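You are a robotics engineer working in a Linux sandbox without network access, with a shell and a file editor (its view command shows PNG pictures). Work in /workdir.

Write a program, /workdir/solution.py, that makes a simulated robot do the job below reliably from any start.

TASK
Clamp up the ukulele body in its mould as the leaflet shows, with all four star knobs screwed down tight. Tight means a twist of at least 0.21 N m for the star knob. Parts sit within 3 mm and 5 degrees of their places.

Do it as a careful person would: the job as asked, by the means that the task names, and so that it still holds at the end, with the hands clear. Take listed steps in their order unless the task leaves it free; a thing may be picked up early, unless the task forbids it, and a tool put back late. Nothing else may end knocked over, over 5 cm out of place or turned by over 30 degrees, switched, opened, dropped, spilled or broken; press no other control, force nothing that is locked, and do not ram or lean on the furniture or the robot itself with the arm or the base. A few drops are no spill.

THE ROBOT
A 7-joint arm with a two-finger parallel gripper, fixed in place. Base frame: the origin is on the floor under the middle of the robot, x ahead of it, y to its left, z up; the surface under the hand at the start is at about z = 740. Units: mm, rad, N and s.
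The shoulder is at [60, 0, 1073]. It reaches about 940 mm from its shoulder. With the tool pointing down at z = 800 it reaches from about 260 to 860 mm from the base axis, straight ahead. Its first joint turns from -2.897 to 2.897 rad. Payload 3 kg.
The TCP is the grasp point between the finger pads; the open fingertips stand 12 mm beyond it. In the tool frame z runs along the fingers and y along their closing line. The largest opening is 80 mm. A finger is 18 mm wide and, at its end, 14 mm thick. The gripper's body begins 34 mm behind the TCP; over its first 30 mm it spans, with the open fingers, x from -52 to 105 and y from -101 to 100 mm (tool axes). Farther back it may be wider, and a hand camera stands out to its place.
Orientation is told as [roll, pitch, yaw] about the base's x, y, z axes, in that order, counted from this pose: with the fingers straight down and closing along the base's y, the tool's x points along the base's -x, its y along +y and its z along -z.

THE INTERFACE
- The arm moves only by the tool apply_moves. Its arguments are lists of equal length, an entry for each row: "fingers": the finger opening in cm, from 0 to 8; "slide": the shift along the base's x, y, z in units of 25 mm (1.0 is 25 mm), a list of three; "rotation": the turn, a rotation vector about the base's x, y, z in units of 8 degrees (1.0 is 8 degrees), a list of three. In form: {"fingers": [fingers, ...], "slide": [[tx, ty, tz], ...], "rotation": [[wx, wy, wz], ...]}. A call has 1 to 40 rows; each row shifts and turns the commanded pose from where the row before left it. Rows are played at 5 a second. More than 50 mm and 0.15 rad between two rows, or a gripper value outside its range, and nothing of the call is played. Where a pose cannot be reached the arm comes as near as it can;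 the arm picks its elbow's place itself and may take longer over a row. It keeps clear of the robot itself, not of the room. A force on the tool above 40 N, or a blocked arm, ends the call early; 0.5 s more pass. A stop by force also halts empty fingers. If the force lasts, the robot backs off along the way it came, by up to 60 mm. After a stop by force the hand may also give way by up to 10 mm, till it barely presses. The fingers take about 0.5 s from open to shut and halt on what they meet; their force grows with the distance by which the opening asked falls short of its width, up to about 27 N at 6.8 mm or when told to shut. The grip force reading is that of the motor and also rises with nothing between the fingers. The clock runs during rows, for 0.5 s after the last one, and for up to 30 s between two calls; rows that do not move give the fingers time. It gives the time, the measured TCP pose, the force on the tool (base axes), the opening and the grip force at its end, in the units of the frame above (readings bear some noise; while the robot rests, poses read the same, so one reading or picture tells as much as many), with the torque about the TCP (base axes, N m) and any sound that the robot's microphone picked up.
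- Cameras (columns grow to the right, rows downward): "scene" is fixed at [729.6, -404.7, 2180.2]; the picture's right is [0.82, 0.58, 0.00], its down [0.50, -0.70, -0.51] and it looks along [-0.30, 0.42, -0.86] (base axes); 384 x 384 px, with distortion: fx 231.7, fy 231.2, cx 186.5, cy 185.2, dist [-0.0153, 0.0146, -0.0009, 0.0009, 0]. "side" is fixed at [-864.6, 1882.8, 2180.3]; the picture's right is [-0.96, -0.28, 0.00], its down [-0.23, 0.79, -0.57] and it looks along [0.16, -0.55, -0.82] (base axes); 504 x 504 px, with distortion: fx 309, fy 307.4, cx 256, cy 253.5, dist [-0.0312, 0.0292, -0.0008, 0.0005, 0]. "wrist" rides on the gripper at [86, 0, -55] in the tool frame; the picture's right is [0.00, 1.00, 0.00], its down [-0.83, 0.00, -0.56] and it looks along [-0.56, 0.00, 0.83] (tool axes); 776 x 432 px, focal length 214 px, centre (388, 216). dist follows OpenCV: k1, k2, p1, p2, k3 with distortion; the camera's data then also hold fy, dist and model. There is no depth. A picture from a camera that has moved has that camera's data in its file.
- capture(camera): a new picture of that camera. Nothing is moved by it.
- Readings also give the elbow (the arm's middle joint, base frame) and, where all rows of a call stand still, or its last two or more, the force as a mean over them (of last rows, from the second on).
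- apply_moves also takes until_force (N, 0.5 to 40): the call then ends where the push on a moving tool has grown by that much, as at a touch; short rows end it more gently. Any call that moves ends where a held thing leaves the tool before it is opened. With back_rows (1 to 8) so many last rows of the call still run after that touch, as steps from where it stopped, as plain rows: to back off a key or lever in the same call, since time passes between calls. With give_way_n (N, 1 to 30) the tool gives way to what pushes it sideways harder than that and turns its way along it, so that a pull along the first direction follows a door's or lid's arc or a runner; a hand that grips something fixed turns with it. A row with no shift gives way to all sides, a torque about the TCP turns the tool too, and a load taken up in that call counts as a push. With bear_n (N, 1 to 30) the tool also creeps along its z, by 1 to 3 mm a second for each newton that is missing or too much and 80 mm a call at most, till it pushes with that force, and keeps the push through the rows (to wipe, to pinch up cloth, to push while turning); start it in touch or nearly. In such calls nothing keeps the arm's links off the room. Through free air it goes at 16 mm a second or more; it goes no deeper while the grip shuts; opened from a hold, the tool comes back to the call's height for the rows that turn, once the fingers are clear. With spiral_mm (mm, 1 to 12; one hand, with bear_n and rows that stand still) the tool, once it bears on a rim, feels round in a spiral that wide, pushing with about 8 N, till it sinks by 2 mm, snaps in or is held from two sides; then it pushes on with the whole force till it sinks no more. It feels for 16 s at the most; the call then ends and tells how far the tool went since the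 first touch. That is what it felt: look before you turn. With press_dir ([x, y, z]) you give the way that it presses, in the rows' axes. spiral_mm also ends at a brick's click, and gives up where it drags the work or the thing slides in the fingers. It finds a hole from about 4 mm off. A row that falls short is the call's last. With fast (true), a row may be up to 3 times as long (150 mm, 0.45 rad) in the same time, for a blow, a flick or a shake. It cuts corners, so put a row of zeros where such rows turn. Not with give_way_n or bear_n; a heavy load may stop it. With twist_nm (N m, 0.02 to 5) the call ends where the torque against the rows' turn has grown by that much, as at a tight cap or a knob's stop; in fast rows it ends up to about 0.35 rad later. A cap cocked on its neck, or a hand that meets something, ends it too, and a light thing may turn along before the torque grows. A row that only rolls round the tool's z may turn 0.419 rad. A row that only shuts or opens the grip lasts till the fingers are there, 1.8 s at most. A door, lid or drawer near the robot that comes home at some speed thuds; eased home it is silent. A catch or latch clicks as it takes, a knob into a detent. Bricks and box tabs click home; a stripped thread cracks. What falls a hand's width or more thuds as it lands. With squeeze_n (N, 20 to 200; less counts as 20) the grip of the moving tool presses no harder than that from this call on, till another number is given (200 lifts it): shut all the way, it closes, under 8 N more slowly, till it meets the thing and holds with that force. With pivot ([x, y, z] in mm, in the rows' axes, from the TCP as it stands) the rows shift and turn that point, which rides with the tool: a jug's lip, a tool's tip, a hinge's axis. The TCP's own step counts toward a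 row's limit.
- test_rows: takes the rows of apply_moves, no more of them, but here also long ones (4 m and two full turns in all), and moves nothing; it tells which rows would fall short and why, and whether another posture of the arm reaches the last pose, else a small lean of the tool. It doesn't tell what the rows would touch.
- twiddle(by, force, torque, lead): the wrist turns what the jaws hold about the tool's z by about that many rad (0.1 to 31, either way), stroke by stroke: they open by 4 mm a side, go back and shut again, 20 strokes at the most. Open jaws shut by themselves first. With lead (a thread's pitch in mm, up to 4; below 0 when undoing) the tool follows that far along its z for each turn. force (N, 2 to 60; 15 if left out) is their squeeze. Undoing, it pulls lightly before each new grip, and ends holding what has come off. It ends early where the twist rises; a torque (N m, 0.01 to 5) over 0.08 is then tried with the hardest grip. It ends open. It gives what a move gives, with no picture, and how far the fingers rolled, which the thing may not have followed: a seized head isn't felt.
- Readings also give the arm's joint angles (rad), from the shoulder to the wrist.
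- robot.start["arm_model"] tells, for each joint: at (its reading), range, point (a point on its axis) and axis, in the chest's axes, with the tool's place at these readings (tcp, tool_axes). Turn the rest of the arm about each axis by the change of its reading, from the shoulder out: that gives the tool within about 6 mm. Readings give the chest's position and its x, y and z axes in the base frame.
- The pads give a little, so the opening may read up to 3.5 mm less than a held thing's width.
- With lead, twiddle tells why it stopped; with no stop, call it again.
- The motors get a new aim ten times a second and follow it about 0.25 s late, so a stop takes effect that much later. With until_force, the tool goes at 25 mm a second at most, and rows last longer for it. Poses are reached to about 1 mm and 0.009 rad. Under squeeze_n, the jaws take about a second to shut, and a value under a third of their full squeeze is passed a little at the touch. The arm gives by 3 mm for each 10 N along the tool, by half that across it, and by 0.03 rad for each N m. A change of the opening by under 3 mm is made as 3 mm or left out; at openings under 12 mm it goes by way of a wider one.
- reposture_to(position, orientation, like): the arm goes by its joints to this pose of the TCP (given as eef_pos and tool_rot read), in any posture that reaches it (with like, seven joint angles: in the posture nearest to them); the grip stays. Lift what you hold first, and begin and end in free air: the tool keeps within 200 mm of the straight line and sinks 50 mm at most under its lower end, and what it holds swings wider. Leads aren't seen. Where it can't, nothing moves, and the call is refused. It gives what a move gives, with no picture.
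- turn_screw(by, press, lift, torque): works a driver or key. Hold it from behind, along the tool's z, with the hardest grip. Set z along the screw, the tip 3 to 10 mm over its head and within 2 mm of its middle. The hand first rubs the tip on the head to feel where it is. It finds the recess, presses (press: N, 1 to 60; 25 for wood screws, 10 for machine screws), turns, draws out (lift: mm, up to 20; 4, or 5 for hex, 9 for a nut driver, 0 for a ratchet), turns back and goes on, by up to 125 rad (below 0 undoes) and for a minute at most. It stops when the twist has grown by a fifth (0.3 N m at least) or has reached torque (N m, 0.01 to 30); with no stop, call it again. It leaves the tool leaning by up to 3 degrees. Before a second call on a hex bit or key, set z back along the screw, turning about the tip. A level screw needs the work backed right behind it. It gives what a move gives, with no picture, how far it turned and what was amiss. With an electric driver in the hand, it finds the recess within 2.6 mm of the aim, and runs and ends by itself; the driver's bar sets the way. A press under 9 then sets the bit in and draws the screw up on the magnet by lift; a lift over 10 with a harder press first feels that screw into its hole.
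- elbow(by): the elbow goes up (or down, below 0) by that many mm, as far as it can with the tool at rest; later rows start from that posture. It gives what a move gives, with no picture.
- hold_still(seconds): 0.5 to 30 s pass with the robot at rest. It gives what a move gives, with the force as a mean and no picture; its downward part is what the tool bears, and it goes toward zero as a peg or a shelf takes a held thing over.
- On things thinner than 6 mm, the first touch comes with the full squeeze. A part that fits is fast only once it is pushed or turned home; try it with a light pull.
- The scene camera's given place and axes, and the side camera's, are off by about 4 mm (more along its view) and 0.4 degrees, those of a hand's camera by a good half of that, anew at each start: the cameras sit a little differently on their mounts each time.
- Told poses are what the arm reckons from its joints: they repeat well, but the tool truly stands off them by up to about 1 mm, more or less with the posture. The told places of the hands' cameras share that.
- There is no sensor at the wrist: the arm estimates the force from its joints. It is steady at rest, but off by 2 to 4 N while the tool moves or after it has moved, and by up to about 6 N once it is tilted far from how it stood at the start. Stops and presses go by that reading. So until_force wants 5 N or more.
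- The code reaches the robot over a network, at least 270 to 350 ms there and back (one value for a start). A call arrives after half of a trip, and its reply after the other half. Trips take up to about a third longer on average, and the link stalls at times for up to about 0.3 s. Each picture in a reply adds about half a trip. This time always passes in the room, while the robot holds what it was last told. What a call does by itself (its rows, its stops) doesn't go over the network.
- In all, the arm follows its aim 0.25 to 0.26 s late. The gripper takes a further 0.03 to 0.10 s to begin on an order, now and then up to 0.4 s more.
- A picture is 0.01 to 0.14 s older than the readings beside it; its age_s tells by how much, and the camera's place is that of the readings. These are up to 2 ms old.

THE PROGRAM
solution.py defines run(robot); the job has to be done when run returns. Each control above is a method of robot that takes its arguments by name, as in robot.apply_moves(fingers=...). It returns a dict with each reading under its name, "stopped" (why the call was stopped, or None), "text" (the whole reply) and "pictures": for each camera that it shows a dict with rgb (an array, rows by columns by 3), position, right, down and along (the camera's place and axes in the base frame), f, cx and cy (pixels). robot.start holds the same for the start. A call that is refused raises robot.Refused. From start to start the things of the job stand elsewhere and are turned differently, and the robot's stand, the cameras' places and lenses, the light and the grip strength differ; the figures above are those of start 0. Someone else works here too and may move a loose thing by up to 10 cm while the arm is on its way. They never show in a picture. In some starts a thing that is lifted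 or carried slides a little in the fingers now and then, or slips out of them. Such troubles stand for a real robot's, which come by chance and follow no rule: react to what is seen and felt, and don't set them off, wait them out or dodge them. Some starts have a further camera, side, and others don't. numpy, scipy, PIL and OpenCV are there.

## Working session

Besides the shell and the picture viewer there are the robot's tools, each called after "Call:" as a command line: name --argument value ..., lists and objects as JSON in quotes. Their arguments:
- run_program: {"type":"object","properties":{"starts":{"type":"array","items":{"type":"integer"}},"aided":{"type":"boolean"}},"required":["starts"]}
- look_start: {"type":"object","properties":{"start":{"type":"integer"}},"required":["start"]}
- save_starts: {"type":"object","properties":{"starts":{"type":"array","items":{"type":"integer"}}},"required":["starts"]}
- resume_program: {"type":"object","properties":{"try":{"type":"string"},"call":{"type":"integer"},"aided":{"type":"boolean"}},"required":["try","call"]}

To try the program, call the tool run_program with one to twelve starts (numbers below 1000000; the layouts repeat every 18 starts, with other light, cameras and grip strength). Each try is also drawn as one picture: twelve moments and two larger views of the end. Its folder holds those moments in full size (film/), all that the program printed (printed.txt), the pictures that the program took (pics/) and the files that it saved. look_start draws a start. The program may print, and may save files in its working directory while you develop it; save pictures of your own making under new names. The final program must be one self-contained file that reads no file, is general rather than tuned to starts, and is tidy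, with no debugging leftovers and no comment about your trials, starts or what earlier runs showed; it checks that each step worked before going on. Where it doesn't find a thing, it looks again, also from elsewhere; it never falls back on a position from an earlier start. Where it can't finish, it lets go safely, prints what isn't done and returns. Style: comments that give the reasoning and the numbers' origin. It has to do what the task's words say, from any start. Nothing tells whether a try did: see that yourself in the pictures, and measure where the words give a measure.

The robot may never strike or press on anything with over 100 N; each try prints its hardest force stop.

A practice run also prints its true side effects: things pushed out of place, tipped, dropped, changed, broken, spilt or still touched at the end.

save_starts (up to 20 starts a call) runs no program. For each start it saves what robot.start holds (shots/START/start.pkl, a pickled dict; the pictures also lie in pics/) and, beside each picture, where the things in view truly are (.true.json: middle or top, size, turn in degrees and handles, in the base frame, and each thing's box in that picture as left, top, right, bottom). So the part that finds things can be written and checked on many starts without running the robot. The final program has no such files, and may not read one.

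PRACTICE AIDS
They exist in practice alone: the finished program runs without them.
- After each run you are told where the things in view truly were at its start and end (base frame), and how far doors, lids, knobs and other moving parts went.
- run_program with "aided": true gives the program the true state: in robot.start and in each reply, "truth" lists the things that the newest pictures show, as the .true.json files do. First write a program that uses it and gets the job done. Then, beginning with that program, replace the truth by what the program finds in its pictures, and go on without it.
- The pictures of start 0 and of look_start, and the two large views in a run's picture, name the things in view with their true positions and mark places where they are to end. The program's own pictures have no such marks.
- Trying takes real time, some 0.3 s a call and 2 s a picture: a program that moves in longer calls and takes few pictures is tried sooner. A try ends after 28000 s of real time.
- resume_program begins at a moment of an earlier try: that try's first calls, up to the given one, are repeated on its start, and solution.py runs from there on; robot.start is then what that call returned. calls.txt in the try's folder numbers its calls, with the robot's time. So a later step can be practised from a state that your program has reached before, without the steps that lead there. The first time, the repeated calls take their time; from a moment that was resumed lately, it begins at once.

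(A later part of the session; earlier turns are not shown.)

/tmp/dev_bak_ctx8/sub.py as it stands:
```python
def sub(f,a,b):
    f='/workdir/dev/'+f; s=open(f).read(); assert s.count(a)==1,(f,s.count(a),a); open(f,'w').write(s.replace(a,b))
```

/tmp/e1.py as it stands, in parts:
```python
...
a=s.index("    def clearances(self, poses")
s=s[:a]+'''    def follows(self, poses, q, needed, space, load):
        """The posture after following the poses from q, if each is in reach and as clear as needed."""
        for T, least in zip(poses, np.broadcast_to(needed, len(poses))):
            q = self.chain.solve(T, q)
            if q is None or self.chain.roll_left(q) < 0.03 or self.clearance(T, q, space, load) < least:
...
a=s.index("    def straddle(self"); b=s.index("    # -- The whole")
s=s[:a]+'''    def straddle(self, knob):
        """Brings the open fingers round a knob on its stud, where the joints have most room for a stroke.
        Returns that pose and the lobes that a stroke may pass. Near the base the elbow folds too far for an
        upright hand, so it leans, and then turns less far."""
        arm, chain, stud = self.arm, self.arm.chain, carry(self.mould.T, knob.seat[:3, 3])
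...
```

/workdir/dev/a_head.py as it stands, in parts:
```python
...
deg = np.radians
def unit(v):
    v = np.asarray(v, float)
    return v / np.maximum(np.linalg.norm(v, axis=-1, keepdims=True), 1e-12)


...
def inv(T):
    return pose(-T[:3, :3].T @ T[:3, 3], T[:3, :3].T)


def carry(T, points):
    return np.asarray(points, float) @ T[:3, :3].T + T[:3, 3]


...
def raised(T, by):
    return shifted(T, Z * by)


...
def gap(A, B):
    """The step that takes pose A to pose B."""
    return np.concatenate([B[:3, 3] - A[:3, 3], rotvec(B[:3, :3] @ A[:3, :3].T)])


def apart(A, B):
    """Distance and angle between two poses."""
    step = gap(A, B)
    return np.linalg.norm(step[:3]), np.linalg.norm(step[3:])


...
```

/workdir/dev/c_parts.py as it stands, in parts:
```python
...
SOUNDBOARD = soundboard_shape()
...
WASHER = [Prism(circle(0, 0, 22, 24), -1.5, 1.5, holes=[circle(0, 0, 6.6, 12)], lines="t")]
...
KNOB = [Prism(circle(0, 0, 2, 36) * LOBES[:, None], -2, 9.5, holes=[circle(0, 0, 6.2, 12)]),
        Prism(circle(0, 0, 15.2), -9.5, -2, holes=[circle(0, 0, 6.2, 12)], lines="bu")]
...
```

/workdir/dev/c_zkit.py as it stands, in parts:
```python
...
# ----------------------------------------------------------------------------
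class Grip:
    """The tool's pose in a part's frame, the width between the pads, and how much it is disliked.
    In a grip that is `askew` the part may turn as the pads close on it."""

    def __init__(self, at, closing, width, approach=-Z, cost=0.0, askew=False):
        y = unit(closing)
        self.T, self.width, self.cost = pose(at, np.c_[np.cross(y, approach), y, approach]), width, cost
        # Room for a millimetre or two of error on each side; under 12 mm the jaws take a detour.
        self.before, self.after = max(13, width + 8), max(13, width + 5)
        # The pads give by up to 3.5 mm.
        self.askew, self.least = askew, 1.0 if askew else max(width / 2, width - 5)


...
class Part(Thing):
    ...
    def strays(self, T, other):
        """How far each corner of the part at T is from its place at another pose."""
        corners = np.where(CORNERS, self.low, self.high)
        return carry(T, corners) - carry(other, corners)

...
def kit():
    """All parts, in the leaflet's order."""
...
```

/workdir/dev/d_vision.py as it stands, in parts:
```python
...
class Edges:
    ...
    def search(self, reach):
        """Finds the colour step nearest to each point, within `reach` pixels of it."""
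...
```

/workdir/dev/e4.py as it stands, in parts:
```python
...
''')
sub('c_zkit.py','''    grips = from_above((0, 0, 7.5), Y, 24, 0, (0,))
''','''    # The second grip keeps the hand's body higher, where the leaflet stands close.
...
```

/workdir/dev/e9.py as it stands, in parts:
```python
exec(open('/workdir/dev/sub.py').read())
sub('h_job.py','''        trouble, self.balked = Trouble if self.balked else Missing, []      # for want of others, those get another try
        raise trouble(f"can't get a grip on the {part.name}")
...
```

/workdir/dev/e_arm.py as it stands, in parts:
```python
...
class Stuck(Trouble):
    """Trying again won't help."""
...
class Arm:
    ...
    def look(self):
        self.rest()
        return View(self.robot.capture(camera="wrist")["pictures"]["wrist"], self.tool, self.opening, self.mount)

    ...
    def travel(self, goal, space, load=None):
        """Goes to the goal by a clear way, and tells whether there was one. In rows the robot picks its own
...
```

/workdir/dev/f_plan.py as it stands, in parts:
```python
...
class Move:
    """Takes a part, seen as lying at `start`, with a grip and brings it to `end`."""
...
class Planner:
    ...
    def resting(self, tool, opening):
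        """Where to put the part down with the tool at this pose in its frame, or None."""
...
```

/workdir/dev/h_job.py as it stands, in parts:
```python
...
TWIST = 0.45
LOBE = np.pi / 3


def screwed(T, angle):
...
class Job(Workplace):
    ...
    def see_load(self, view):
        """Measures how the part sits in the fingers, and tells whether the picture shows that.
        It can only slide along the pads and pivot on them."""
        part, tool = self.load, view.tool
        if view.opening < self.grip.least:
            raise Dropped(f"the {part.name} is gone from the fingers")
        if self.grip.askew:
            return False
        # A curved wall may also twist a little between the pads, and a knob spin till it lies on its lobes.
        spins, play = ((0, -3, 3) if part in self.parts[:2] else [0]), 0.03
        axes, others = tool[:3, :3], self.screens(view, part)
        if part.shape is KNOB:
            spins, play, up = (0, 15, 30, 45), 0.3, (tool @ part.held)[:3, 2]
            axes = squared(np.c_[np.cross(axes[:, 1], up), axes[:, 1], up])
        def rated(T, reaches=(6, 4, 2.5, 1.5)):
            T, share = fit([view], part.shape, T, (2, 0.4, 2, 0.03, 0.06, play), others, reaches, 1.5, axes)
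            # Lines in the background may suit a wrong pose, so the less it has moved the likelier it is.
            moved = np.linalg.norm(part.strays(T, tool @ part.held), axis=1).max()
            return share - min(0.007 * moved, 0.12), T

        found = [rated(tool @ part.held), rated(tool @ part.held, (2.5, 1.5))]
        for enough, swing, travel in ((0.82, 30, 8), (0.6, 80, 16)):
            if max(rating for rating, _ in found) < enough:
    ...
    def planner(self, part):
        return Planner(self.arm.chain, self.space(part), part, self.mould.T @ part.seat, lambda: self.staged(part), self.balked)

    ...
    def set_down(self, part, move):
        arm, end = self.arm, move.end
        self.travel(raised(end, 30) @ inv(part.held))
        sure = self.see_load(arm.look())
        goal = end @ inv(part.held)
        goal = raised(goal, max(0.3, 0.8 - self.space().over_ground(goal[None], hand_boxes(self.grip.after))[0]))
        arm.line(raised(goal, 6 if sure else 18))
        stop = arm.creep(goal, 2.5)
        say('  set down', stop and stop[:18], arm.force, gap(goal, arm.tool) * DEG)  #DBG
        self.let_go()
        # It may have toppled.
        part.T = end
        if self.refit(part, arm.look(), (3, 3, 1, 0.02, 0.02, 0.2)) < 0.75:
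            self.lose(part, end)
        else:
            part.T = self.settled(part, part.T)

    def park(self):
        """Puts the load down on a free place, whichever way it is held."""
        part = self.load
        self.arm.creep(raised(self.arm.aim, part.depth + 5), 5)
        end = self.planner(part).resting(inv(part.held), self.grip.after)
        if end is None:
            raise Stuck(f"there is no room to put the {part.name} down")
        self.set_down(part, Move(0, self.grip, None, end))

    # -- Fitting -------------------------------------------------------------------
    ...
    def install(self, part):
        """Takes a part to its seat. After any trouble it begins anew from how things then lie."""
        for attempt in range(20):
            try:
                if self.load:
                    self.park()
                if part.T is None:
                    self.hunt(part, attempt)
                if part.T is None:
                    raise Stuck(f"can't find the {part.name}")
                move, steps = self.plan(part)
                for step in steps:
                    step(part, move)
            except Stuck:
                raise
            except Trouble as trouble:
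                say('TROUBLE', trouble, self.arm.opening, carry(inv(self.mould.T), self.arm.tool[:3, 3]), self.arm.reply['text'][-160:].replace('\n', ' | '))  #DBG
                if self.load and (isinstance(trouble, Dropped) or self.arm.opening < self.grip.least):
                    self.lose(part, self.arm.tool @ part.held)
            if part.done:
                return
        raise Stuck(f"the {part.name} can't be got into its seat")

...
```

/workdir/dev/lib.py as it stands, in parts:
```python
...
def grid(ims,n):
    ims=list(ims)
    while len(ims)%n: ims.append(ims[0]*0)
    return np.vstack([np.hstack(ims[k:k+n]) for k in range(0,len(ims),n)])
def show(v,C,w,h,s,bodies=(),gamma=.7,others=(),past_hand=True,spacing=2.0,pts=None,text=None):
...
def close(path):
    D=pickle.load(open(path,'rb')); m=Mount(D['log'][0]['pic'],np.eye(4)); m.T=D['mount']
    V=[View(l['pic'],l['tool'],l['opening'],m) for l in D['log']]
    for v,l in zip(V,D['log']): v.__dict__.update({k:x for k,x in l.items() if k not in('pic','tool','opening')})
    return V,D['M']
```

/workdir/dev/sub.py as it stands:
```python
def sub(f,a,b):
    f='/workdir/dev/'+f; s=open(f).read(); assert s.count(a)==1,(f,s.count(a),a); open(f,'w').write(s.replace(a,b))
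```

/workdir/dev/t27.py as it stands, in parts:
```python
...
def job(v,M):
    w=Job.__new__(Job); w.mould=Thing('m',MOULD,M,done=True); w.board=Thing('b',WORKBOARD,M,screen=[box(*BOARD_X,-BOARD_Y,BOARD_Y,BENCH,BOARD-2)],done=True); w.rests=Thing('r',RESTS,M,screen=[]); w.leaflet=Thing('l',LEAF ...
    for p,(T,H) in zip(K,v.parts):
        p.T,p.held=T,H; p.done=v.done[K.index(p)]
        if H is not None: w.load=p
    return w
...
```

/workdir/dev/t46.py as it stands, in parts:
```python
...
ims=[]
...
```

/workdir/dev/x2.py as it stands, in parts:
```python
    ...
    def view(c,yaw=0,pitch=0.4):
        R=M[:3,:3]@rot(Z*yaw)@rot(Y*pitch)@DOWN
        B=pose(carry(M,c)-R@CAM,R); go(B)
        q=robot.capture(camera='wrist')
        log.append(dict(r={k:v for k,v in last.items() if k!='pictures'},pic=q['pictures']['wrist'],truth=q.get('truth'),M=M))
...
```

View /workdir/v/a.png

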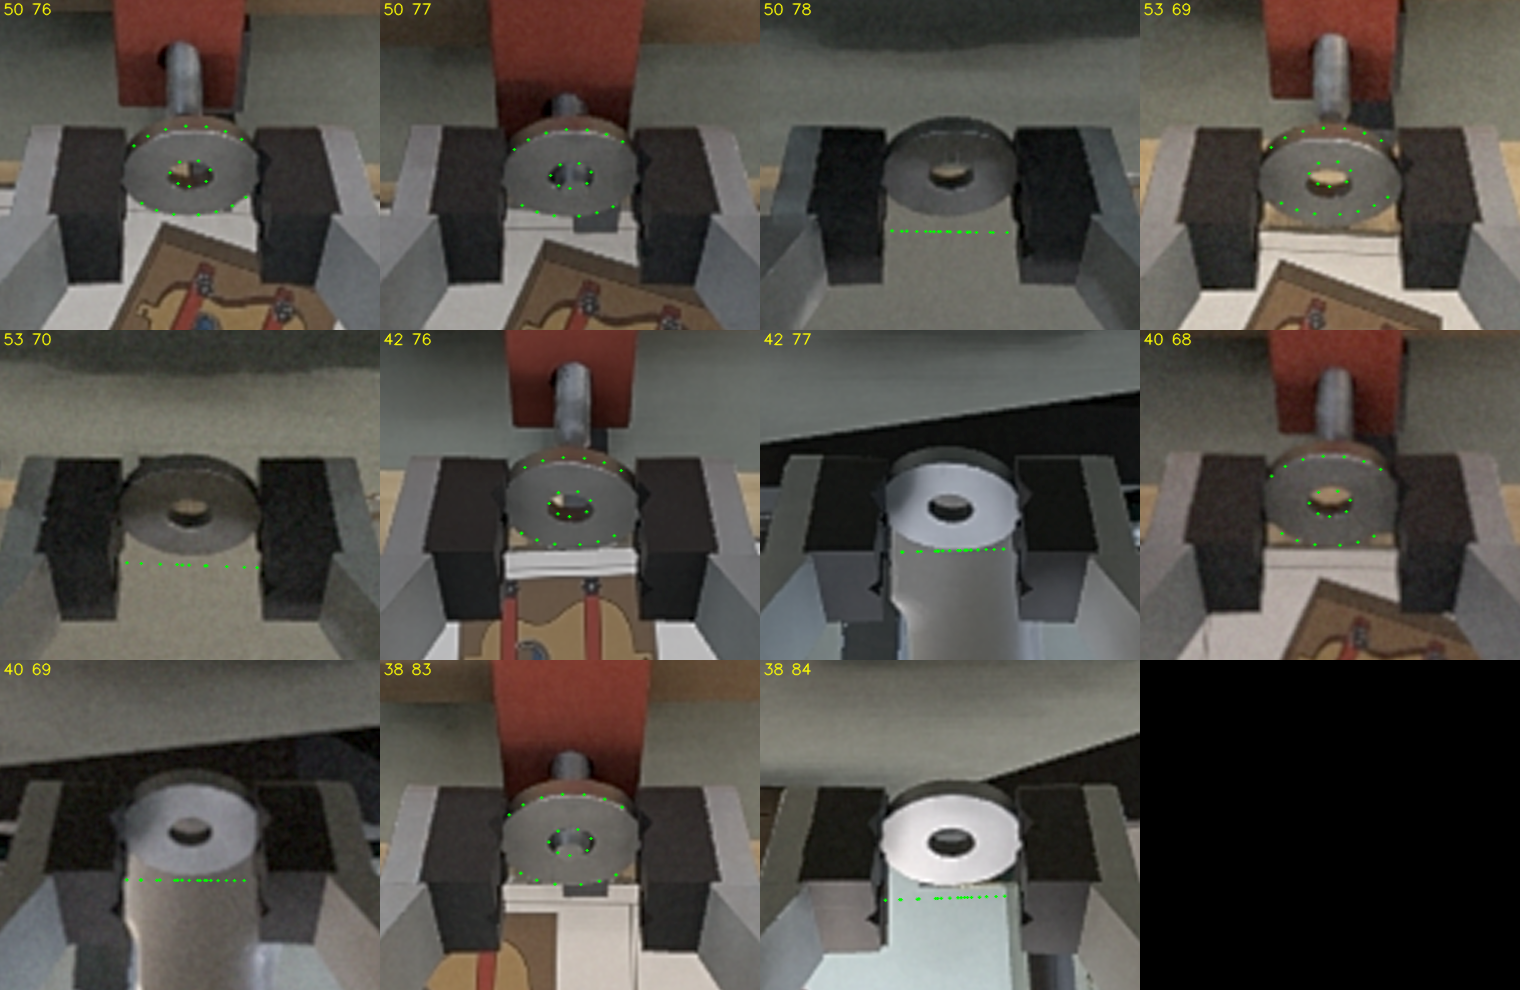

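```bash
cd /workdir; grep -B7 -A3 "passed its limit" runs/035_start49/log.txt | cut -c1-135; echo; grep -B7 -A6 "didn't get where" runs/035_start49/log.txt | cut -c1-135; echo; grep -B9 -A14 "isn't in its seat" runs/035_start44/log.txt | cut -c1-135; echo; grep -B4 -A9 "gone from" runs/035_start45/log.txt | grep -v review | cut -c1-135
```

```text
[62 c266 877s] plan long brace stops anyhow cost 5.61 grip [-0.01 -1.93  8.42] [-0.    0.97  0.22] tilt [ 0.   12.89]
[63 c269 882s]   refit long brace [ 0.48  0.27 -0.43  0.03 -0.06  0.09] 0.71
[63 c272 884s]   gripped 6.3 [ 0.1 -0.8  1.6] [ 0.18  0.34  0.73 -0.15 -0.23  0.25]
[64 c278 889s]   set down None [-1.2 -3.   0.8] [-0.55 -0.25 -0.6   0.09 -0.05  0.2 ]
[65 c282 892s]   refit long brace [-2.3   0.56 -1.21  1.    0.23  0.02] 0.78
[65 c282 892s] plan long brace stops 0 cost 3.06 grip [0.  0.  8.5] [0. 1. 0.] tilt [0. 0.]
[66 c285 894s]   refit long brace [ 0.27 -0.22 -0.37  0.09 -0.05  0.08] 0.97
[66 c288 896s]    STOP apply_moves stopped in row 1: the force on the tool passed its limit at 40 N (the readings are from after the st
[66 c288 896s]   gripped 7.9 [-1.1 -0.5  0.8] [-0.54 -0.05 -0.23 -0.18 -0.1  -0.02]
[67 c292 900s]   held [-0.28  0.61  2.64] [ 0.81 -0.84  0.09] 0.93 6.3
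[67 c292 900s]   mould [-0.06  0.22  0.1 ] [ 0.03 -0.   -0.04] 0.95

[135 c750 1485s]   knob [ 0.68 -2.49  1.3  -0.17  0.08 59.61] 0.85
[135 c750 1494s] plan star knob stops 1 cost 8.87 grip [0.   7.5  3.75] [1. 0. 0.] tilt [12.4  36.87]
[136 c753 1497s]   refit star knob [ 1.17  0.21  0.6  -0.11  0.07 -4.09] 0.64
[136 c756 1498s]   gripped 27.2 [-1.2 -1.7  3.2] [0.49 0.31 1.08 0.06 0.12 0.24]
[136 c757 1500s]   hop [ 0.21  0.51  0.64  2.05 -0.43  0.51 -1.56] [-1.58  0.51  1.09  2.54  0.33 -0.2  -1.01] 135.68
[136 c759 1502s]   hopped [-0.01  0.   -0.    0.   -0.04  0.    0.03] [-0.25 -0.5  -0.25  0.09 -0.03  0.34]
[137 c762 1504s]   held [-1.3  -2.9   6.28] [-26.16   1.56  -0.95] 0.78 25.7
[137 c763 1505s] TROUBLE the arm didn't get where it was sent 25.7 [ -81.38 -269.22  798.8 ] s z of: [2.793, -3.316] | chest position: 
[138 c767 1509s]   held [ 0.05  0.   -0.22] [0.9  1.23 0.75] 0.79 25.7
[138 c769 1511s]   set down None [ 1.  -1.2  2. ] [-0.06  0.19 -0.07  0.   -0.03 -0.11]
[139 c773 1514s]   refit star knob [-0.34  0.7   1.    0.17 -0.11  1.4 ] 0.9
[139 c773 1518s] plan star knob stops 1 cost 8.09 grip [0.   6.93 5.51] [1. 0. 0.] tilt [36.    0.87]
[139 c773 1519s]   hop [-0.46  0.41 -0.08  2.53 -0.3  -0.26 -1.26] [-0.24  0.52 -0.02  2.06 -0.8   0.91 -0.72] 36.02
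[139 c775 1520s]   hopped [ 0. -0. -0.  0.  0. -0. -0.] [-0.19 -0.21  0.2   0.12 -0.17 -0.04]

[72 c298 1060s]   enter 0 None [ 1.3 -0.3  3.2] heights -5.45 -0.96 [-0.19  0.11  7.4   0.71  0.3   0.25]
[73 c304 1071s]   held [ 0.11 -0.03  0.11] [-0.03 -0.74 -0.16] 0.92 34.6
[73 c304 1071s]   enter 1.0 None [ 0.1 -0.4  1.3] heights -5.7 -0.38 [0.77 0.67 7.56 0.72 0.56 0.01]
[74 c310 1082s]   held [-0.03  0.01  0.  ] [-0.01 -0.12 -0.08] 0.94 34.6
[74 c310 1082s]   enter 1.5 None [1.1 0.4 1.8] heights -3.66 -1.91 [-0.16  0.23  7.81  0.19  0.26 -0.04]
[74 c311 1084s]   down None [-1.2 -0.4  6.5] [-0.03  0.36  2.45 -0.19  0.09 -0.04]
[75 c315 1087s]   refit soundboard [-0.14  0.73  1.1  -0.01  0.03  0.17] 0.54
[75 c315 1088s]   refit soundboard [ 0.53  0.54  1.28  0.78  3.23 -0.05] 0.96
[75 c315 1088s] == soundboard 0.54 0.96 [-0.14  0.73  1.1  -0.01  0.03  0.17] [ 0.5   0.9   3.73  0.59  3.32 -0.08]
[75 c315 1088s] TROUBLE the soundboard isn't in its seat 39.9 [ 36.99 -37.82 870.8 ] 44, 2.716, 0.019, 0.431, -1.656] | elbow: [138.1, 
[75 c315 1088s] plan soundboard stops 0 cost 2.77 grip [ 36.54 -36.03  10.5 ] [-0.98 -0.21 -0.  ] tilt [3.44 0.  ]
[76 c318 1089s]   refit soundboard [-0.04 -0.05 -0.02 -0.05 -0.01 -0.05] 0.96
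[76 c321 1092s]   gripped 35.3 [0.6 0.2 2.4] [ 0.7  -0.09  0.12  0.13 -0.13 -0.15]
[77 c325 1098s]   held [-0.46  1.   -0.38] [ 0.18  2.52 -0.87] 0.83 35.0
[77 c325 1098s]   mould [-0.19  0.23  0.15] [ 0.14  0.11 -0.07] 0.96
[78 c329 1103s]   held [0.06 0.01 0.02] [-0.13 -0.49 -0.14] 0.92 35.0
[78 c329 1103s]   enter 0 None [ 0.9 -1.   3.4] heights -4.25 -1.55 [0.24 0.02 7.7  0.5  0.06 0.36]
[79 c335 1114s]   held [-0.03 -0.03  0.01] [-0.09 -0.02 -0.04] 0.92 35.0
[79 c335 1114s]   enter 1.0 None [-1.7 -0.2  3. ] heights -3.81 -1.45 [ 0.44 -0.07  7.97  0.39  0.13  0.06]
[80 c341 1127s]   held [-0.02 -0.08  0.12] [-0.02 -0.72 -0.35] 0.93 35.0
[80 c341 1127s]   enter 1.5 None [ 2.4 -1.2  2.8] heights -5.2 -1.46 [-0.53 -0.12  7.27  0.57  0.28  0.24]
[81 c347 1141s]   held [-0.    0.02  0.02] [-0.01 -0.32  0.02] 0.94 35.0
[81 c347 1141s]   enter 1.0 None [-1.6 -0.3  3.3] heights -4.83 -1.42 [0.35 0.37 7.47 0.57 0.17 0.11]
[82 c353 1153s]   held [-0.18 -0.14 -0.11] [-0.32  0.18 -0.35] 0.95 35.0

[100 c552 1194s]   knob [   1.58   -0.3     1.95    0.4    -0.21 -165.85] 0.89
[100 c552 1210s] plan star knob stops 2 cost 16.4 grip [ 0.    4.68 -7.26] [1. 0. 0.] tilt [54. 36.]
[101 c555 1215s]   refit star knob [-1.31  0.14  1.45  0.   -0.06 -0.34] 0.91
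[101 c558 1216s]   gripped 29.1 [-0.6  0.5  1.3] [ 0.37 -0.6   0.59 -0.12  0.13 -0.06]
[102 c562 1224s] TROUBLE the star knob is gone from the fingers 25.2 [ -66.75 -281.    801.4 ] 16, 2.384, 2.019, 0.421, -2.459] | elbow
[102 c562 1224s] hunt star knob 0 [ -59.5  -281.23  752.7 ]
[104 c568 1228s]   hop [ 0.76  0.27 -0.5   2.34 -0.1   0.66 -1.08] [0.04 0.25 0.16 2.29 0.1  0.77 0.5 ] 9.18
[104 c570 1229s]   hopped [ 0.01  0.   -0.01 -0.    0.    0.    0.  ] [ 0.36  0.49 -0.2  -0.08  0.09 -0.1 ]
[105 c573 1237s] guesses [('star', 0.9), ('star', 0.72), ('star', 0.52), ('star', 0.52), ('star', 0.49), ('star', 0.44), ('star', 0.4),
[105 c573 1237s] found star knob 0.9 at [ -88.9 -263.7  766.1] up [ 0.  1. -0.] x [-0.88 -0.48  0.  ]
[105 c573 1242s] plan star knob stops 1 cost 7.72 grip [ 0.   -6.93  5.51] [-1. -0. -0.] tilt [36.    0.87]
[105 c573 1242s]   hop [0.05 0.25 0.15 2.29 0.1  0.77 0.5 ] [ 0.45  0.07 -0.24  2.62 -1.93  0.29 -0.77] 38.64
[105 c575 1245s]   hopped [-0.03  0.    0.03 -0.   -0.01 -0.    0.01] [ 0.07  0.04 -0.39  0.2   0.02  0.24]
[106 c578 1247s]   refit star knob [-0.54  0.43  1.    0.    0.01  0.  ] 0.93
```

```bash
cd /workdir; cat > /tmp/e.py <<'P'
exec(open('dev/sub.py').read())
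sub('h_job.py','''        if view.opening < self.grip.least:
            raise Dropped''','''        if view.opening < EMPTY:
            raise Dropped''')
sub('h_job.py','''self.arm.opening < self.grip.least):
                    self.lose''','''self.arm.opening < EMPTY):
                    self.lose''')
sub('h_job.py','''            # Lines in the background may suit a wrong pose, so the less it has moved the likelier it is.
            moved = np.linalg.norm(part.strays(T, tool @ part.held), axis=1).max()
            return share - min(0.007 * moved, 0.12), T
''','''            # Lines in the background may suit a wrong pose, so the less it has moved the likelier it is.
            # Any straight one would suit a flat part seen edge on.
            moved = np.linalg.norm(part.strays(T, tool @ part.held), axis=1).max()
            edge_on = part.shape in (WASHER, SOUNDBOARD) and abs(unit(view.eye - tool[:3, 3]) @ T[:3, 2]) < 0.3
            return 0 if edge_on else share - min(0.007 * moved, 0.12), T
''')
sub('h_job.py','''        arm, end = self.arm, move.end
        self.travel(raised(end, 30) @ inv(part.held))
        sure = self.see_load(arm.look())
''','''        arm, end, held = self.arm, move.end, part.held
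        self.travel(raised(end, 30) @ inv(held))
        sure = self.see_load(arm.look())
        if apart(held, part.held)[1] > deg(20):      # too far for the hand to follow: the bench rights it
            part.held, sure = held, False
''')
sub('h_job.py','''        end = self.planner(part).resting(inv(part.held), self.grip.after)
        if end is None:
            raise Stuck(f"there is no room to put the {part.name} down")
        self.set_down(part, Move(0, self.grip, None, end))
''','''        for held in (part.held, inv(self.grip.T)):      # as it hangs now, else as it was taken
            end = self.planner(part).resting(inv(held), self.grip.after)
            if end is not None:
                part.held = held
                return self.set_down(part, Move(0, self.grip, None, end))
        raise Stuck(f"there is no room to put the {part.name} down")
''')
sub('h_job.py','''LOBE = np.pi / 3
''','''LOBE = np.pi / 3
EMPTY = 0.8      # the opening reads 0 with nothing between the pads, and 1.6 on the thinnest part
''')
P
python3 /tmp/e.py; cat dev/t27.py | head -20; grep -n "least" dev/[a-w]_*.py | grep -i grip
```

```text
# all in-hand pictures: prior fit vs best alternative
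exec(open('/workdir/dev/lib.py').read())
cv2.setNumThreads(1)
def job(v,M):
    w=Job.__new__(Job); w.mould=Thing('m',MOULD,M,done=True); w.board=Thing('b',WORKBOARD,M,screen=[box(*BOARD_X,-BOARD_Y,BOARD_Y,BENCH,BOARD-2)],done=True); w.rests=Thing('r',RESTS,M,screen=[]); w.leaflet=Thing('l',LEAFLET,v.leaflet); w.parts=K; w.load=None; w.balked=[]
    for p,(T,H) in zip(K,v.parts):
        p.T,p.held=T,H; p.done=v.done[K.index(p)]
        if H is not None: w.load=p
    return w
K=kit()
if __name__=='__main__':
  for run in sys.argv[1:]:
    V,M=close(f'/workdir/runs/{run}/close.pkl')
    for i,v in enumerate(V):
        w=job(v,M); part=w.load
        if part is None or part.shape is KNOB: continue
        tool=v.tool; others=w.screens(v,part); T0=tool@part.held
        rated=lambda T: fit([v],part.shape,T,(2,.4,2,.03,.06,.03),others,(6,4,2.5,1.5),1.5,tool[:3,:3])
        T,s=rated(T0); s0=borne_out([v],part.shape,T0,others,1.5)
        if s>=.85: continue
dev/f_plan.py:68:        """The grips and the end poses for the first move of a way with that many stops, the least cost
dev/f_plan.py:85:        least = [grip.cost for grip in grips] + taking.min(1) + leaving.min(1, initial=np.inf)
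dev/h_job.py:137:        if not (there and grip.least < arm.opening < grip.width + 3.5):
```

```bash
cd /workdir; cat > dev/t57.py <<'P'
exec(open('/workdir/dev/t27.py').read().split("if __name__")[0])
say=lambda *a:None
for run in sys.argv[1:]:
    V,M=close(f'{run}/close.pkl'); n=0; last=None
    for i,v in enumerate(V):
        w=job(v,M); part=w.load
        if part is None: last=None; continue
        w.arm=type('A',(),dict(opening=v.opening))(); w.grip=type('G',(),dict(askew=False))()
        if last is part and part.shape is WASHER: part.held=keep
        H=part.held.copy(); n+=1
        try: ok=w.see_load(v)
        except Dropped: continue
        last,keep=part,part.held
        d=carry(part.held,part.middle)-carry(H,part.middle); a=gap(H,part.held)[3:]*57.3
        if part.shape is KNOB: a=np.degrees(np.cross(H[:3,2],part.held[:3,2]))
        if not ok or np.linalg.norm(d)>3 or np.linalg.norm(a)>6: print(run[-7:],i+1,part.name,ok,d.round(1),a.round(1),v.opening,flush=True)
P
(python3 dev/t57.py runs/035_* > /tmp/o1.txt &  python3 dev/t57.py runs/034_* runs/032_* > /tmp/o2.txt; wait); cat /tmp/o1.txt /tmp/o2.txt
```

```text
start42 64 clamp bar True [-0.   0.1  3.7] [0.3 2.  0.2] 23.5
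start44 36 bent side True [-3.6 -0.3  9.2] [-0.2 -9.7 -1.3] 1.3
start44 47 tail block True [-1.6  0.2  4.1] [ 0.2 -0.6 -0.2] 35.0
start45 18 bent side True [-1.7  0.6  6.6] [ 0.1 -2.3  1.4] 1.5
start45 37 waist spreader True [-0.9  0.  -3. ] [-0.  -3.8  0. ] 18.6
start45 41 waist spreader True [ 1.3 -0.1  2.8] [0.5 0.3 0.2] 18.0
start45 102 star knob True [-1.4 -0.1  4.3] [-0.3  0.2 -0.4] 25.2
start46 91 washer True [-1.7  0.   0.2] [0.1 7.8 0. ] 19.9
start47 53 waist spreader True [0.1 0.2 0.6] [ 5.6 -0.5 -2.6] 18.2
start49 44 waist spreader False [0. 0. 0.] [0. 0. 0.] 23.6
start49 64 long brace True [-0.3  0.3  2.1] [-9.5 -1.4 -0. ] 6.3
start49 108 washer False [0. 0. 0.] [0. 0. 0.] 20.4
start49 109 washer True [-5.   0.2  3.8] [-0.6 -2.6  0.2] 20.4
start49 124 star knob True [0.8 0.1 0.4] [-6.9  2.2  7.6] 29.1
start49 137 star knob True [-1.1  0.3  5.6] [-0.   1.3 -1.3] 25.7
start50 69 clamp bar True [-11.7  -0.4  -4. ] [ 1.6 12.3  0.1] 23.6
start51 22 bent side True [-1.5 -0.3  6. ] [-0.1 -2.5 -1.5] 1.4
start51 47 medium brace True [-1.2  0.2  3.2] [0.2 2.6 0. ] 6.0
start51 103 star knob True [0.2 0.2 0.7] [-0.   7.6  0.2] 29.2
start41 22 bent side False [0. 0. 0.] [0. 0. 0.] 1.6
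start41 23 bent side True [-3.2  0.3 11.3] [-1.7 -8.3 -1.6] 1.6
start54 46 waist spreader True [-0.7  0.  -4.2] [-0.3 -2.5  0.4] 23.4
start54 84 washer True [ 2.5  0.4 -2.4] [0.8 0.6 0.3] 20.2
start54 85 washer True [-3.6  0.   2.2] [0.9 8.4 0.2] 19.4
start36 20 bent side True [-2.2  0.8  6.4] [ 0.  -2.9  1.6] 1.6
start36 97 washer True [-1.5  0.2  1.6] [ 0.1 -8.6  0.1] 20.2
start39 71 washer True [-0.8  0.1  1.3] [-0.5 -8.9 -0.3] 19.6
start43 81 clamp bar True [-3.8 -0.  -0.2] [ 0.   0.7 -0. ] 23.4
start43 91 clamp bar True [13.4 -0.  -0.6] [0.3 1.8 0.2] 23.4
start48 70 clamp bar True [-1.8  0.1  2.9] [0.1 0.4 0. ] 22.9
start48 104 star knob True [0.7 0.1 3.7] [0.2 0.7 0. ] 25.7
start48 125 star knob True [0.1 0.2 3.2] [0.1 0.3 0. ] 25.7
```

```bash
cd /workdir; grep -h -A3 "plan bent side" runs/03[0-9]_*/log.txt runs/02[0-9]_*/log.txt | grep gripped | awk '{print $5}' | sort | uniq -c | tr '\n' ';'; echo; grep -n "^\[10[6-9] \|^\[11[01] " runs/035_start49/log.txt | cut -c1-140; python3 - <<'P'
exec(open('/workdir/dev/lib.py').read())
K=kit(); ims=[]
for run,idx in (('035_start49',(107,108,109,110)),('034_start54',(84,85,86)),('035_start46',(91,))):
    V,M=close(f'/workdir/runs/{run}/close.pkl')
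    for i in idx:
        v=V[i-1]
        B=[(K[k].shape,v.tool@H) for k,(T,H) in enumerate(v.parts) if H is not None]
        ims.append(show(v,carry(v.tool,[0,0,9]),380,330,3,B,text=f'{run[-2:]} {i}',gamma=.8,spacing=3))
cv2.imwrite('v/a.png',grid(ims,4))
P
```

```text
      2 1.6;      4 1.7;     26 1.8;     15 1.9;     18 2.0;      6 2.1;      4 2.2;
243:[106 c478 1065s]   refit washer [-0.56  0.18 -0.1  -0.   -0.01 -0.  ] 0.82
244:[106 c478 1065s]   refit washer [-1.58 -0.11 -2.11 -0.47 -0.52 -0.16] 0.84
245:[106 c478 1065s] == washer 0.82 0.84 [-0.56  0.18 -0.1  -0.   -0.01 -0.  ] [-0.85  0.22  0.31 -0.36 -0.4  -0.26]
246:[106 c478 1065s] plan washer stops 0 cost 5.64 grip [0. 0. 9.] [0. 1. 0.] tilt [18. 18.]
247:[107 c481 1068s]   refit washer [-0.14  0.2   0.39  0.01 -0.02 -0.09] 0.69
248:[107 c484 1069s]   gripped 20.4 [ 0.1 -2.4 -0.2] [ 0.66  0.01  0.11 -0.14  0.03 -0.06]
249:[108 c488 1074s]   held [-0.01  0.29 -0.02] [-0.76 -0.64  0.19] 0.86 20.4
250:[108 c488 1074s]   mould [ 0.18 -0.12  0.13] [-0.01 -0.11  0.01] 0.92
251:[109 c492 1077s]   held [ 0.05  0.01 -0.03] [-0.23 -0.26  0.06] 0.85 20.4
252:[109 c492 1077s]   enter 0 None [-0.3 -3.8  0.6] heights -3.92 -3.68 [ 0.36 -0.02 11.3   0.37 -0.27  0.12]
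253:[109 c493 1080s]   down None [-0.5 -1.8  1.8] [ 0.35  0.6   2.8  -0.12 -0.21  0.19]
254:[110 c497 1085s]   refit washer [-0.1  -0.33  0.02 -0.01 -0.01 -0.  ] 0.86
255:[110 c497 1085s]   refit washer [-1.29 -0.96 -2.14 -0.53  0.28 -0.11] 0.87
256:[110 c497 1085s] == washer 0.86 0.87 [-0.1  -0.33  0.02 -0.01 -0.01 -0.  ] [-0.94 -0.36  0.66 -0.65  0.07  0.09]
257:[110 c497 1085s] plan star knob stops 0 cost 2.47 grip [0. 0. 8.] [-1. -0. -0.] tilt [0. 0.]
258:[111 c500 1088s]   refit star knob [-0.42 -0.53  0.81  0.01  0.01 -0.2 ] 0.91
259:[111 c503 1090s]   gripped 29.8 [ 1.3 -2.9 -0.3] [ 0.24 -0.35 -0.31 -0.23 -0.41  0.1 ]
```

View /workdir/v/a.png

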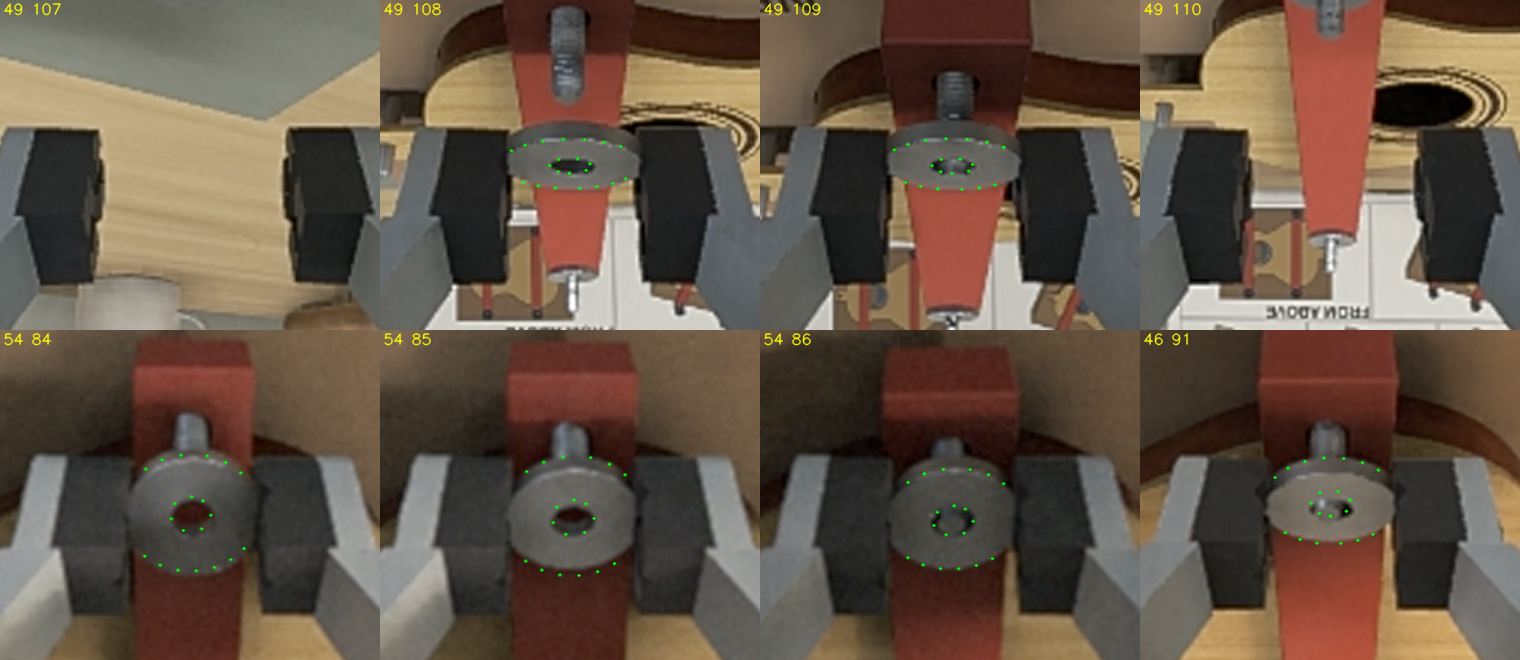

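```bash
cd /workdir; cat > /tmp/e.py <<'P'
exec(open('dev/sub.py').read())
sub('h_job.py','abs(unit(view.eye - tool[:3, 3]) @ T[:3, 2]) < 0.3','abs(carry(inv(T), view.eye)[2]) < 18')
sub('h_job.py','''EMPTY = 0.8      # the opening reads 0 with nothing between the pads, and 1.6 on the thinnest part
''','')
sub('c_zkit.py','''class Grip:''','''EMPTY = 0.5      # the opening reads 0 with nothing between the pads, and 1.3 or more on a side's wall


class Grip:''')
sub('c_zkit.py','1.0 if askew else max(width / 2, width - 5)','max(EMPTY, 0 if askew else width - 5)')
P
python3 /tmp/e.py; (python3 dev/t57.py runs/035_* | grep washer > /tmp/o1.txt &  python3 dev/t57.py runs/034_* runs/032_* | grep washer > /tmp/o2.txt; wait); cat /tmp/o1.txt /tmp/o2.txt; grep -c "enter" runs/03[245]_*/log.txt | tr '\n' ' ' | sed 's/runs.//g; s/.log.txt//g'; echo; python3 - <<'P'
import glob,re,collections
C=collections.defaultdict(list)
for f in glob.glob('/workdir/runs/03[245]_*/log.txt'):
    n=0
    for l in open(f):
        if '   enter ' in l: n+=1
        m=re.search(r'\] == ([a-z ]+?) [0-9]',l)
        if m: C[m.group(1)].append(n); n=0
for k,v in C.items(): print(k,sorted(collections.Counter(v).items()))
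P
```

```text
start46 91 washer True [-1.7  0.   0.2] [0.1 7.8 0. ] 19.9
start54 84 washer True [ 2.5  0.4 -2.4] [0.8 0.6 0.3] 20.2
start54 85 washer True [-3.6  0.   2.2] [0.9 8.4 0.2] 19.4
start36 97 washer True [-1.5  0.2  1.6] [ 0.1 -8.6  0.1] 20.2
start39 71 washer True [-0.8  0.1  1.3] [-0.5 -8.9 -0.3] 19.6
032_start36:22 032_start39:21 032_start43:37 032_start48:29 034_start37:23 034_start38:24 034_start40:26 034_start41:21 034_start54:21 034_start57:23 035_start42:26 035_start44:31 035_start45:23 035_start46:27 035_start47:22 035_start49:20 035_start50:13 035_start51:22 035_start52:21 035_start53:14 
bent side [(1, 38), (2, 2)]
neck block [(1, 20)]
tail block [(1, 19), (2, 1)]
waist spreader [(1, 20)]
long brace [(1, 15), (2, 5)]
short brace [(1, 12), (2, 7), (3, 1)]
medium brace [(1, 10), (2, 9), (7, 1)]
soundboard [(1, 11), (2, 6), (3, 1), (4, 1), (5, 1), (6, 1)]
clamp bar [(1, 38), (7, 1), (15, 1)]
washer [(1, 67), (2, 4), (3, 1)]
star knob [(1, 52), (2, 18), (3, 2)]
```

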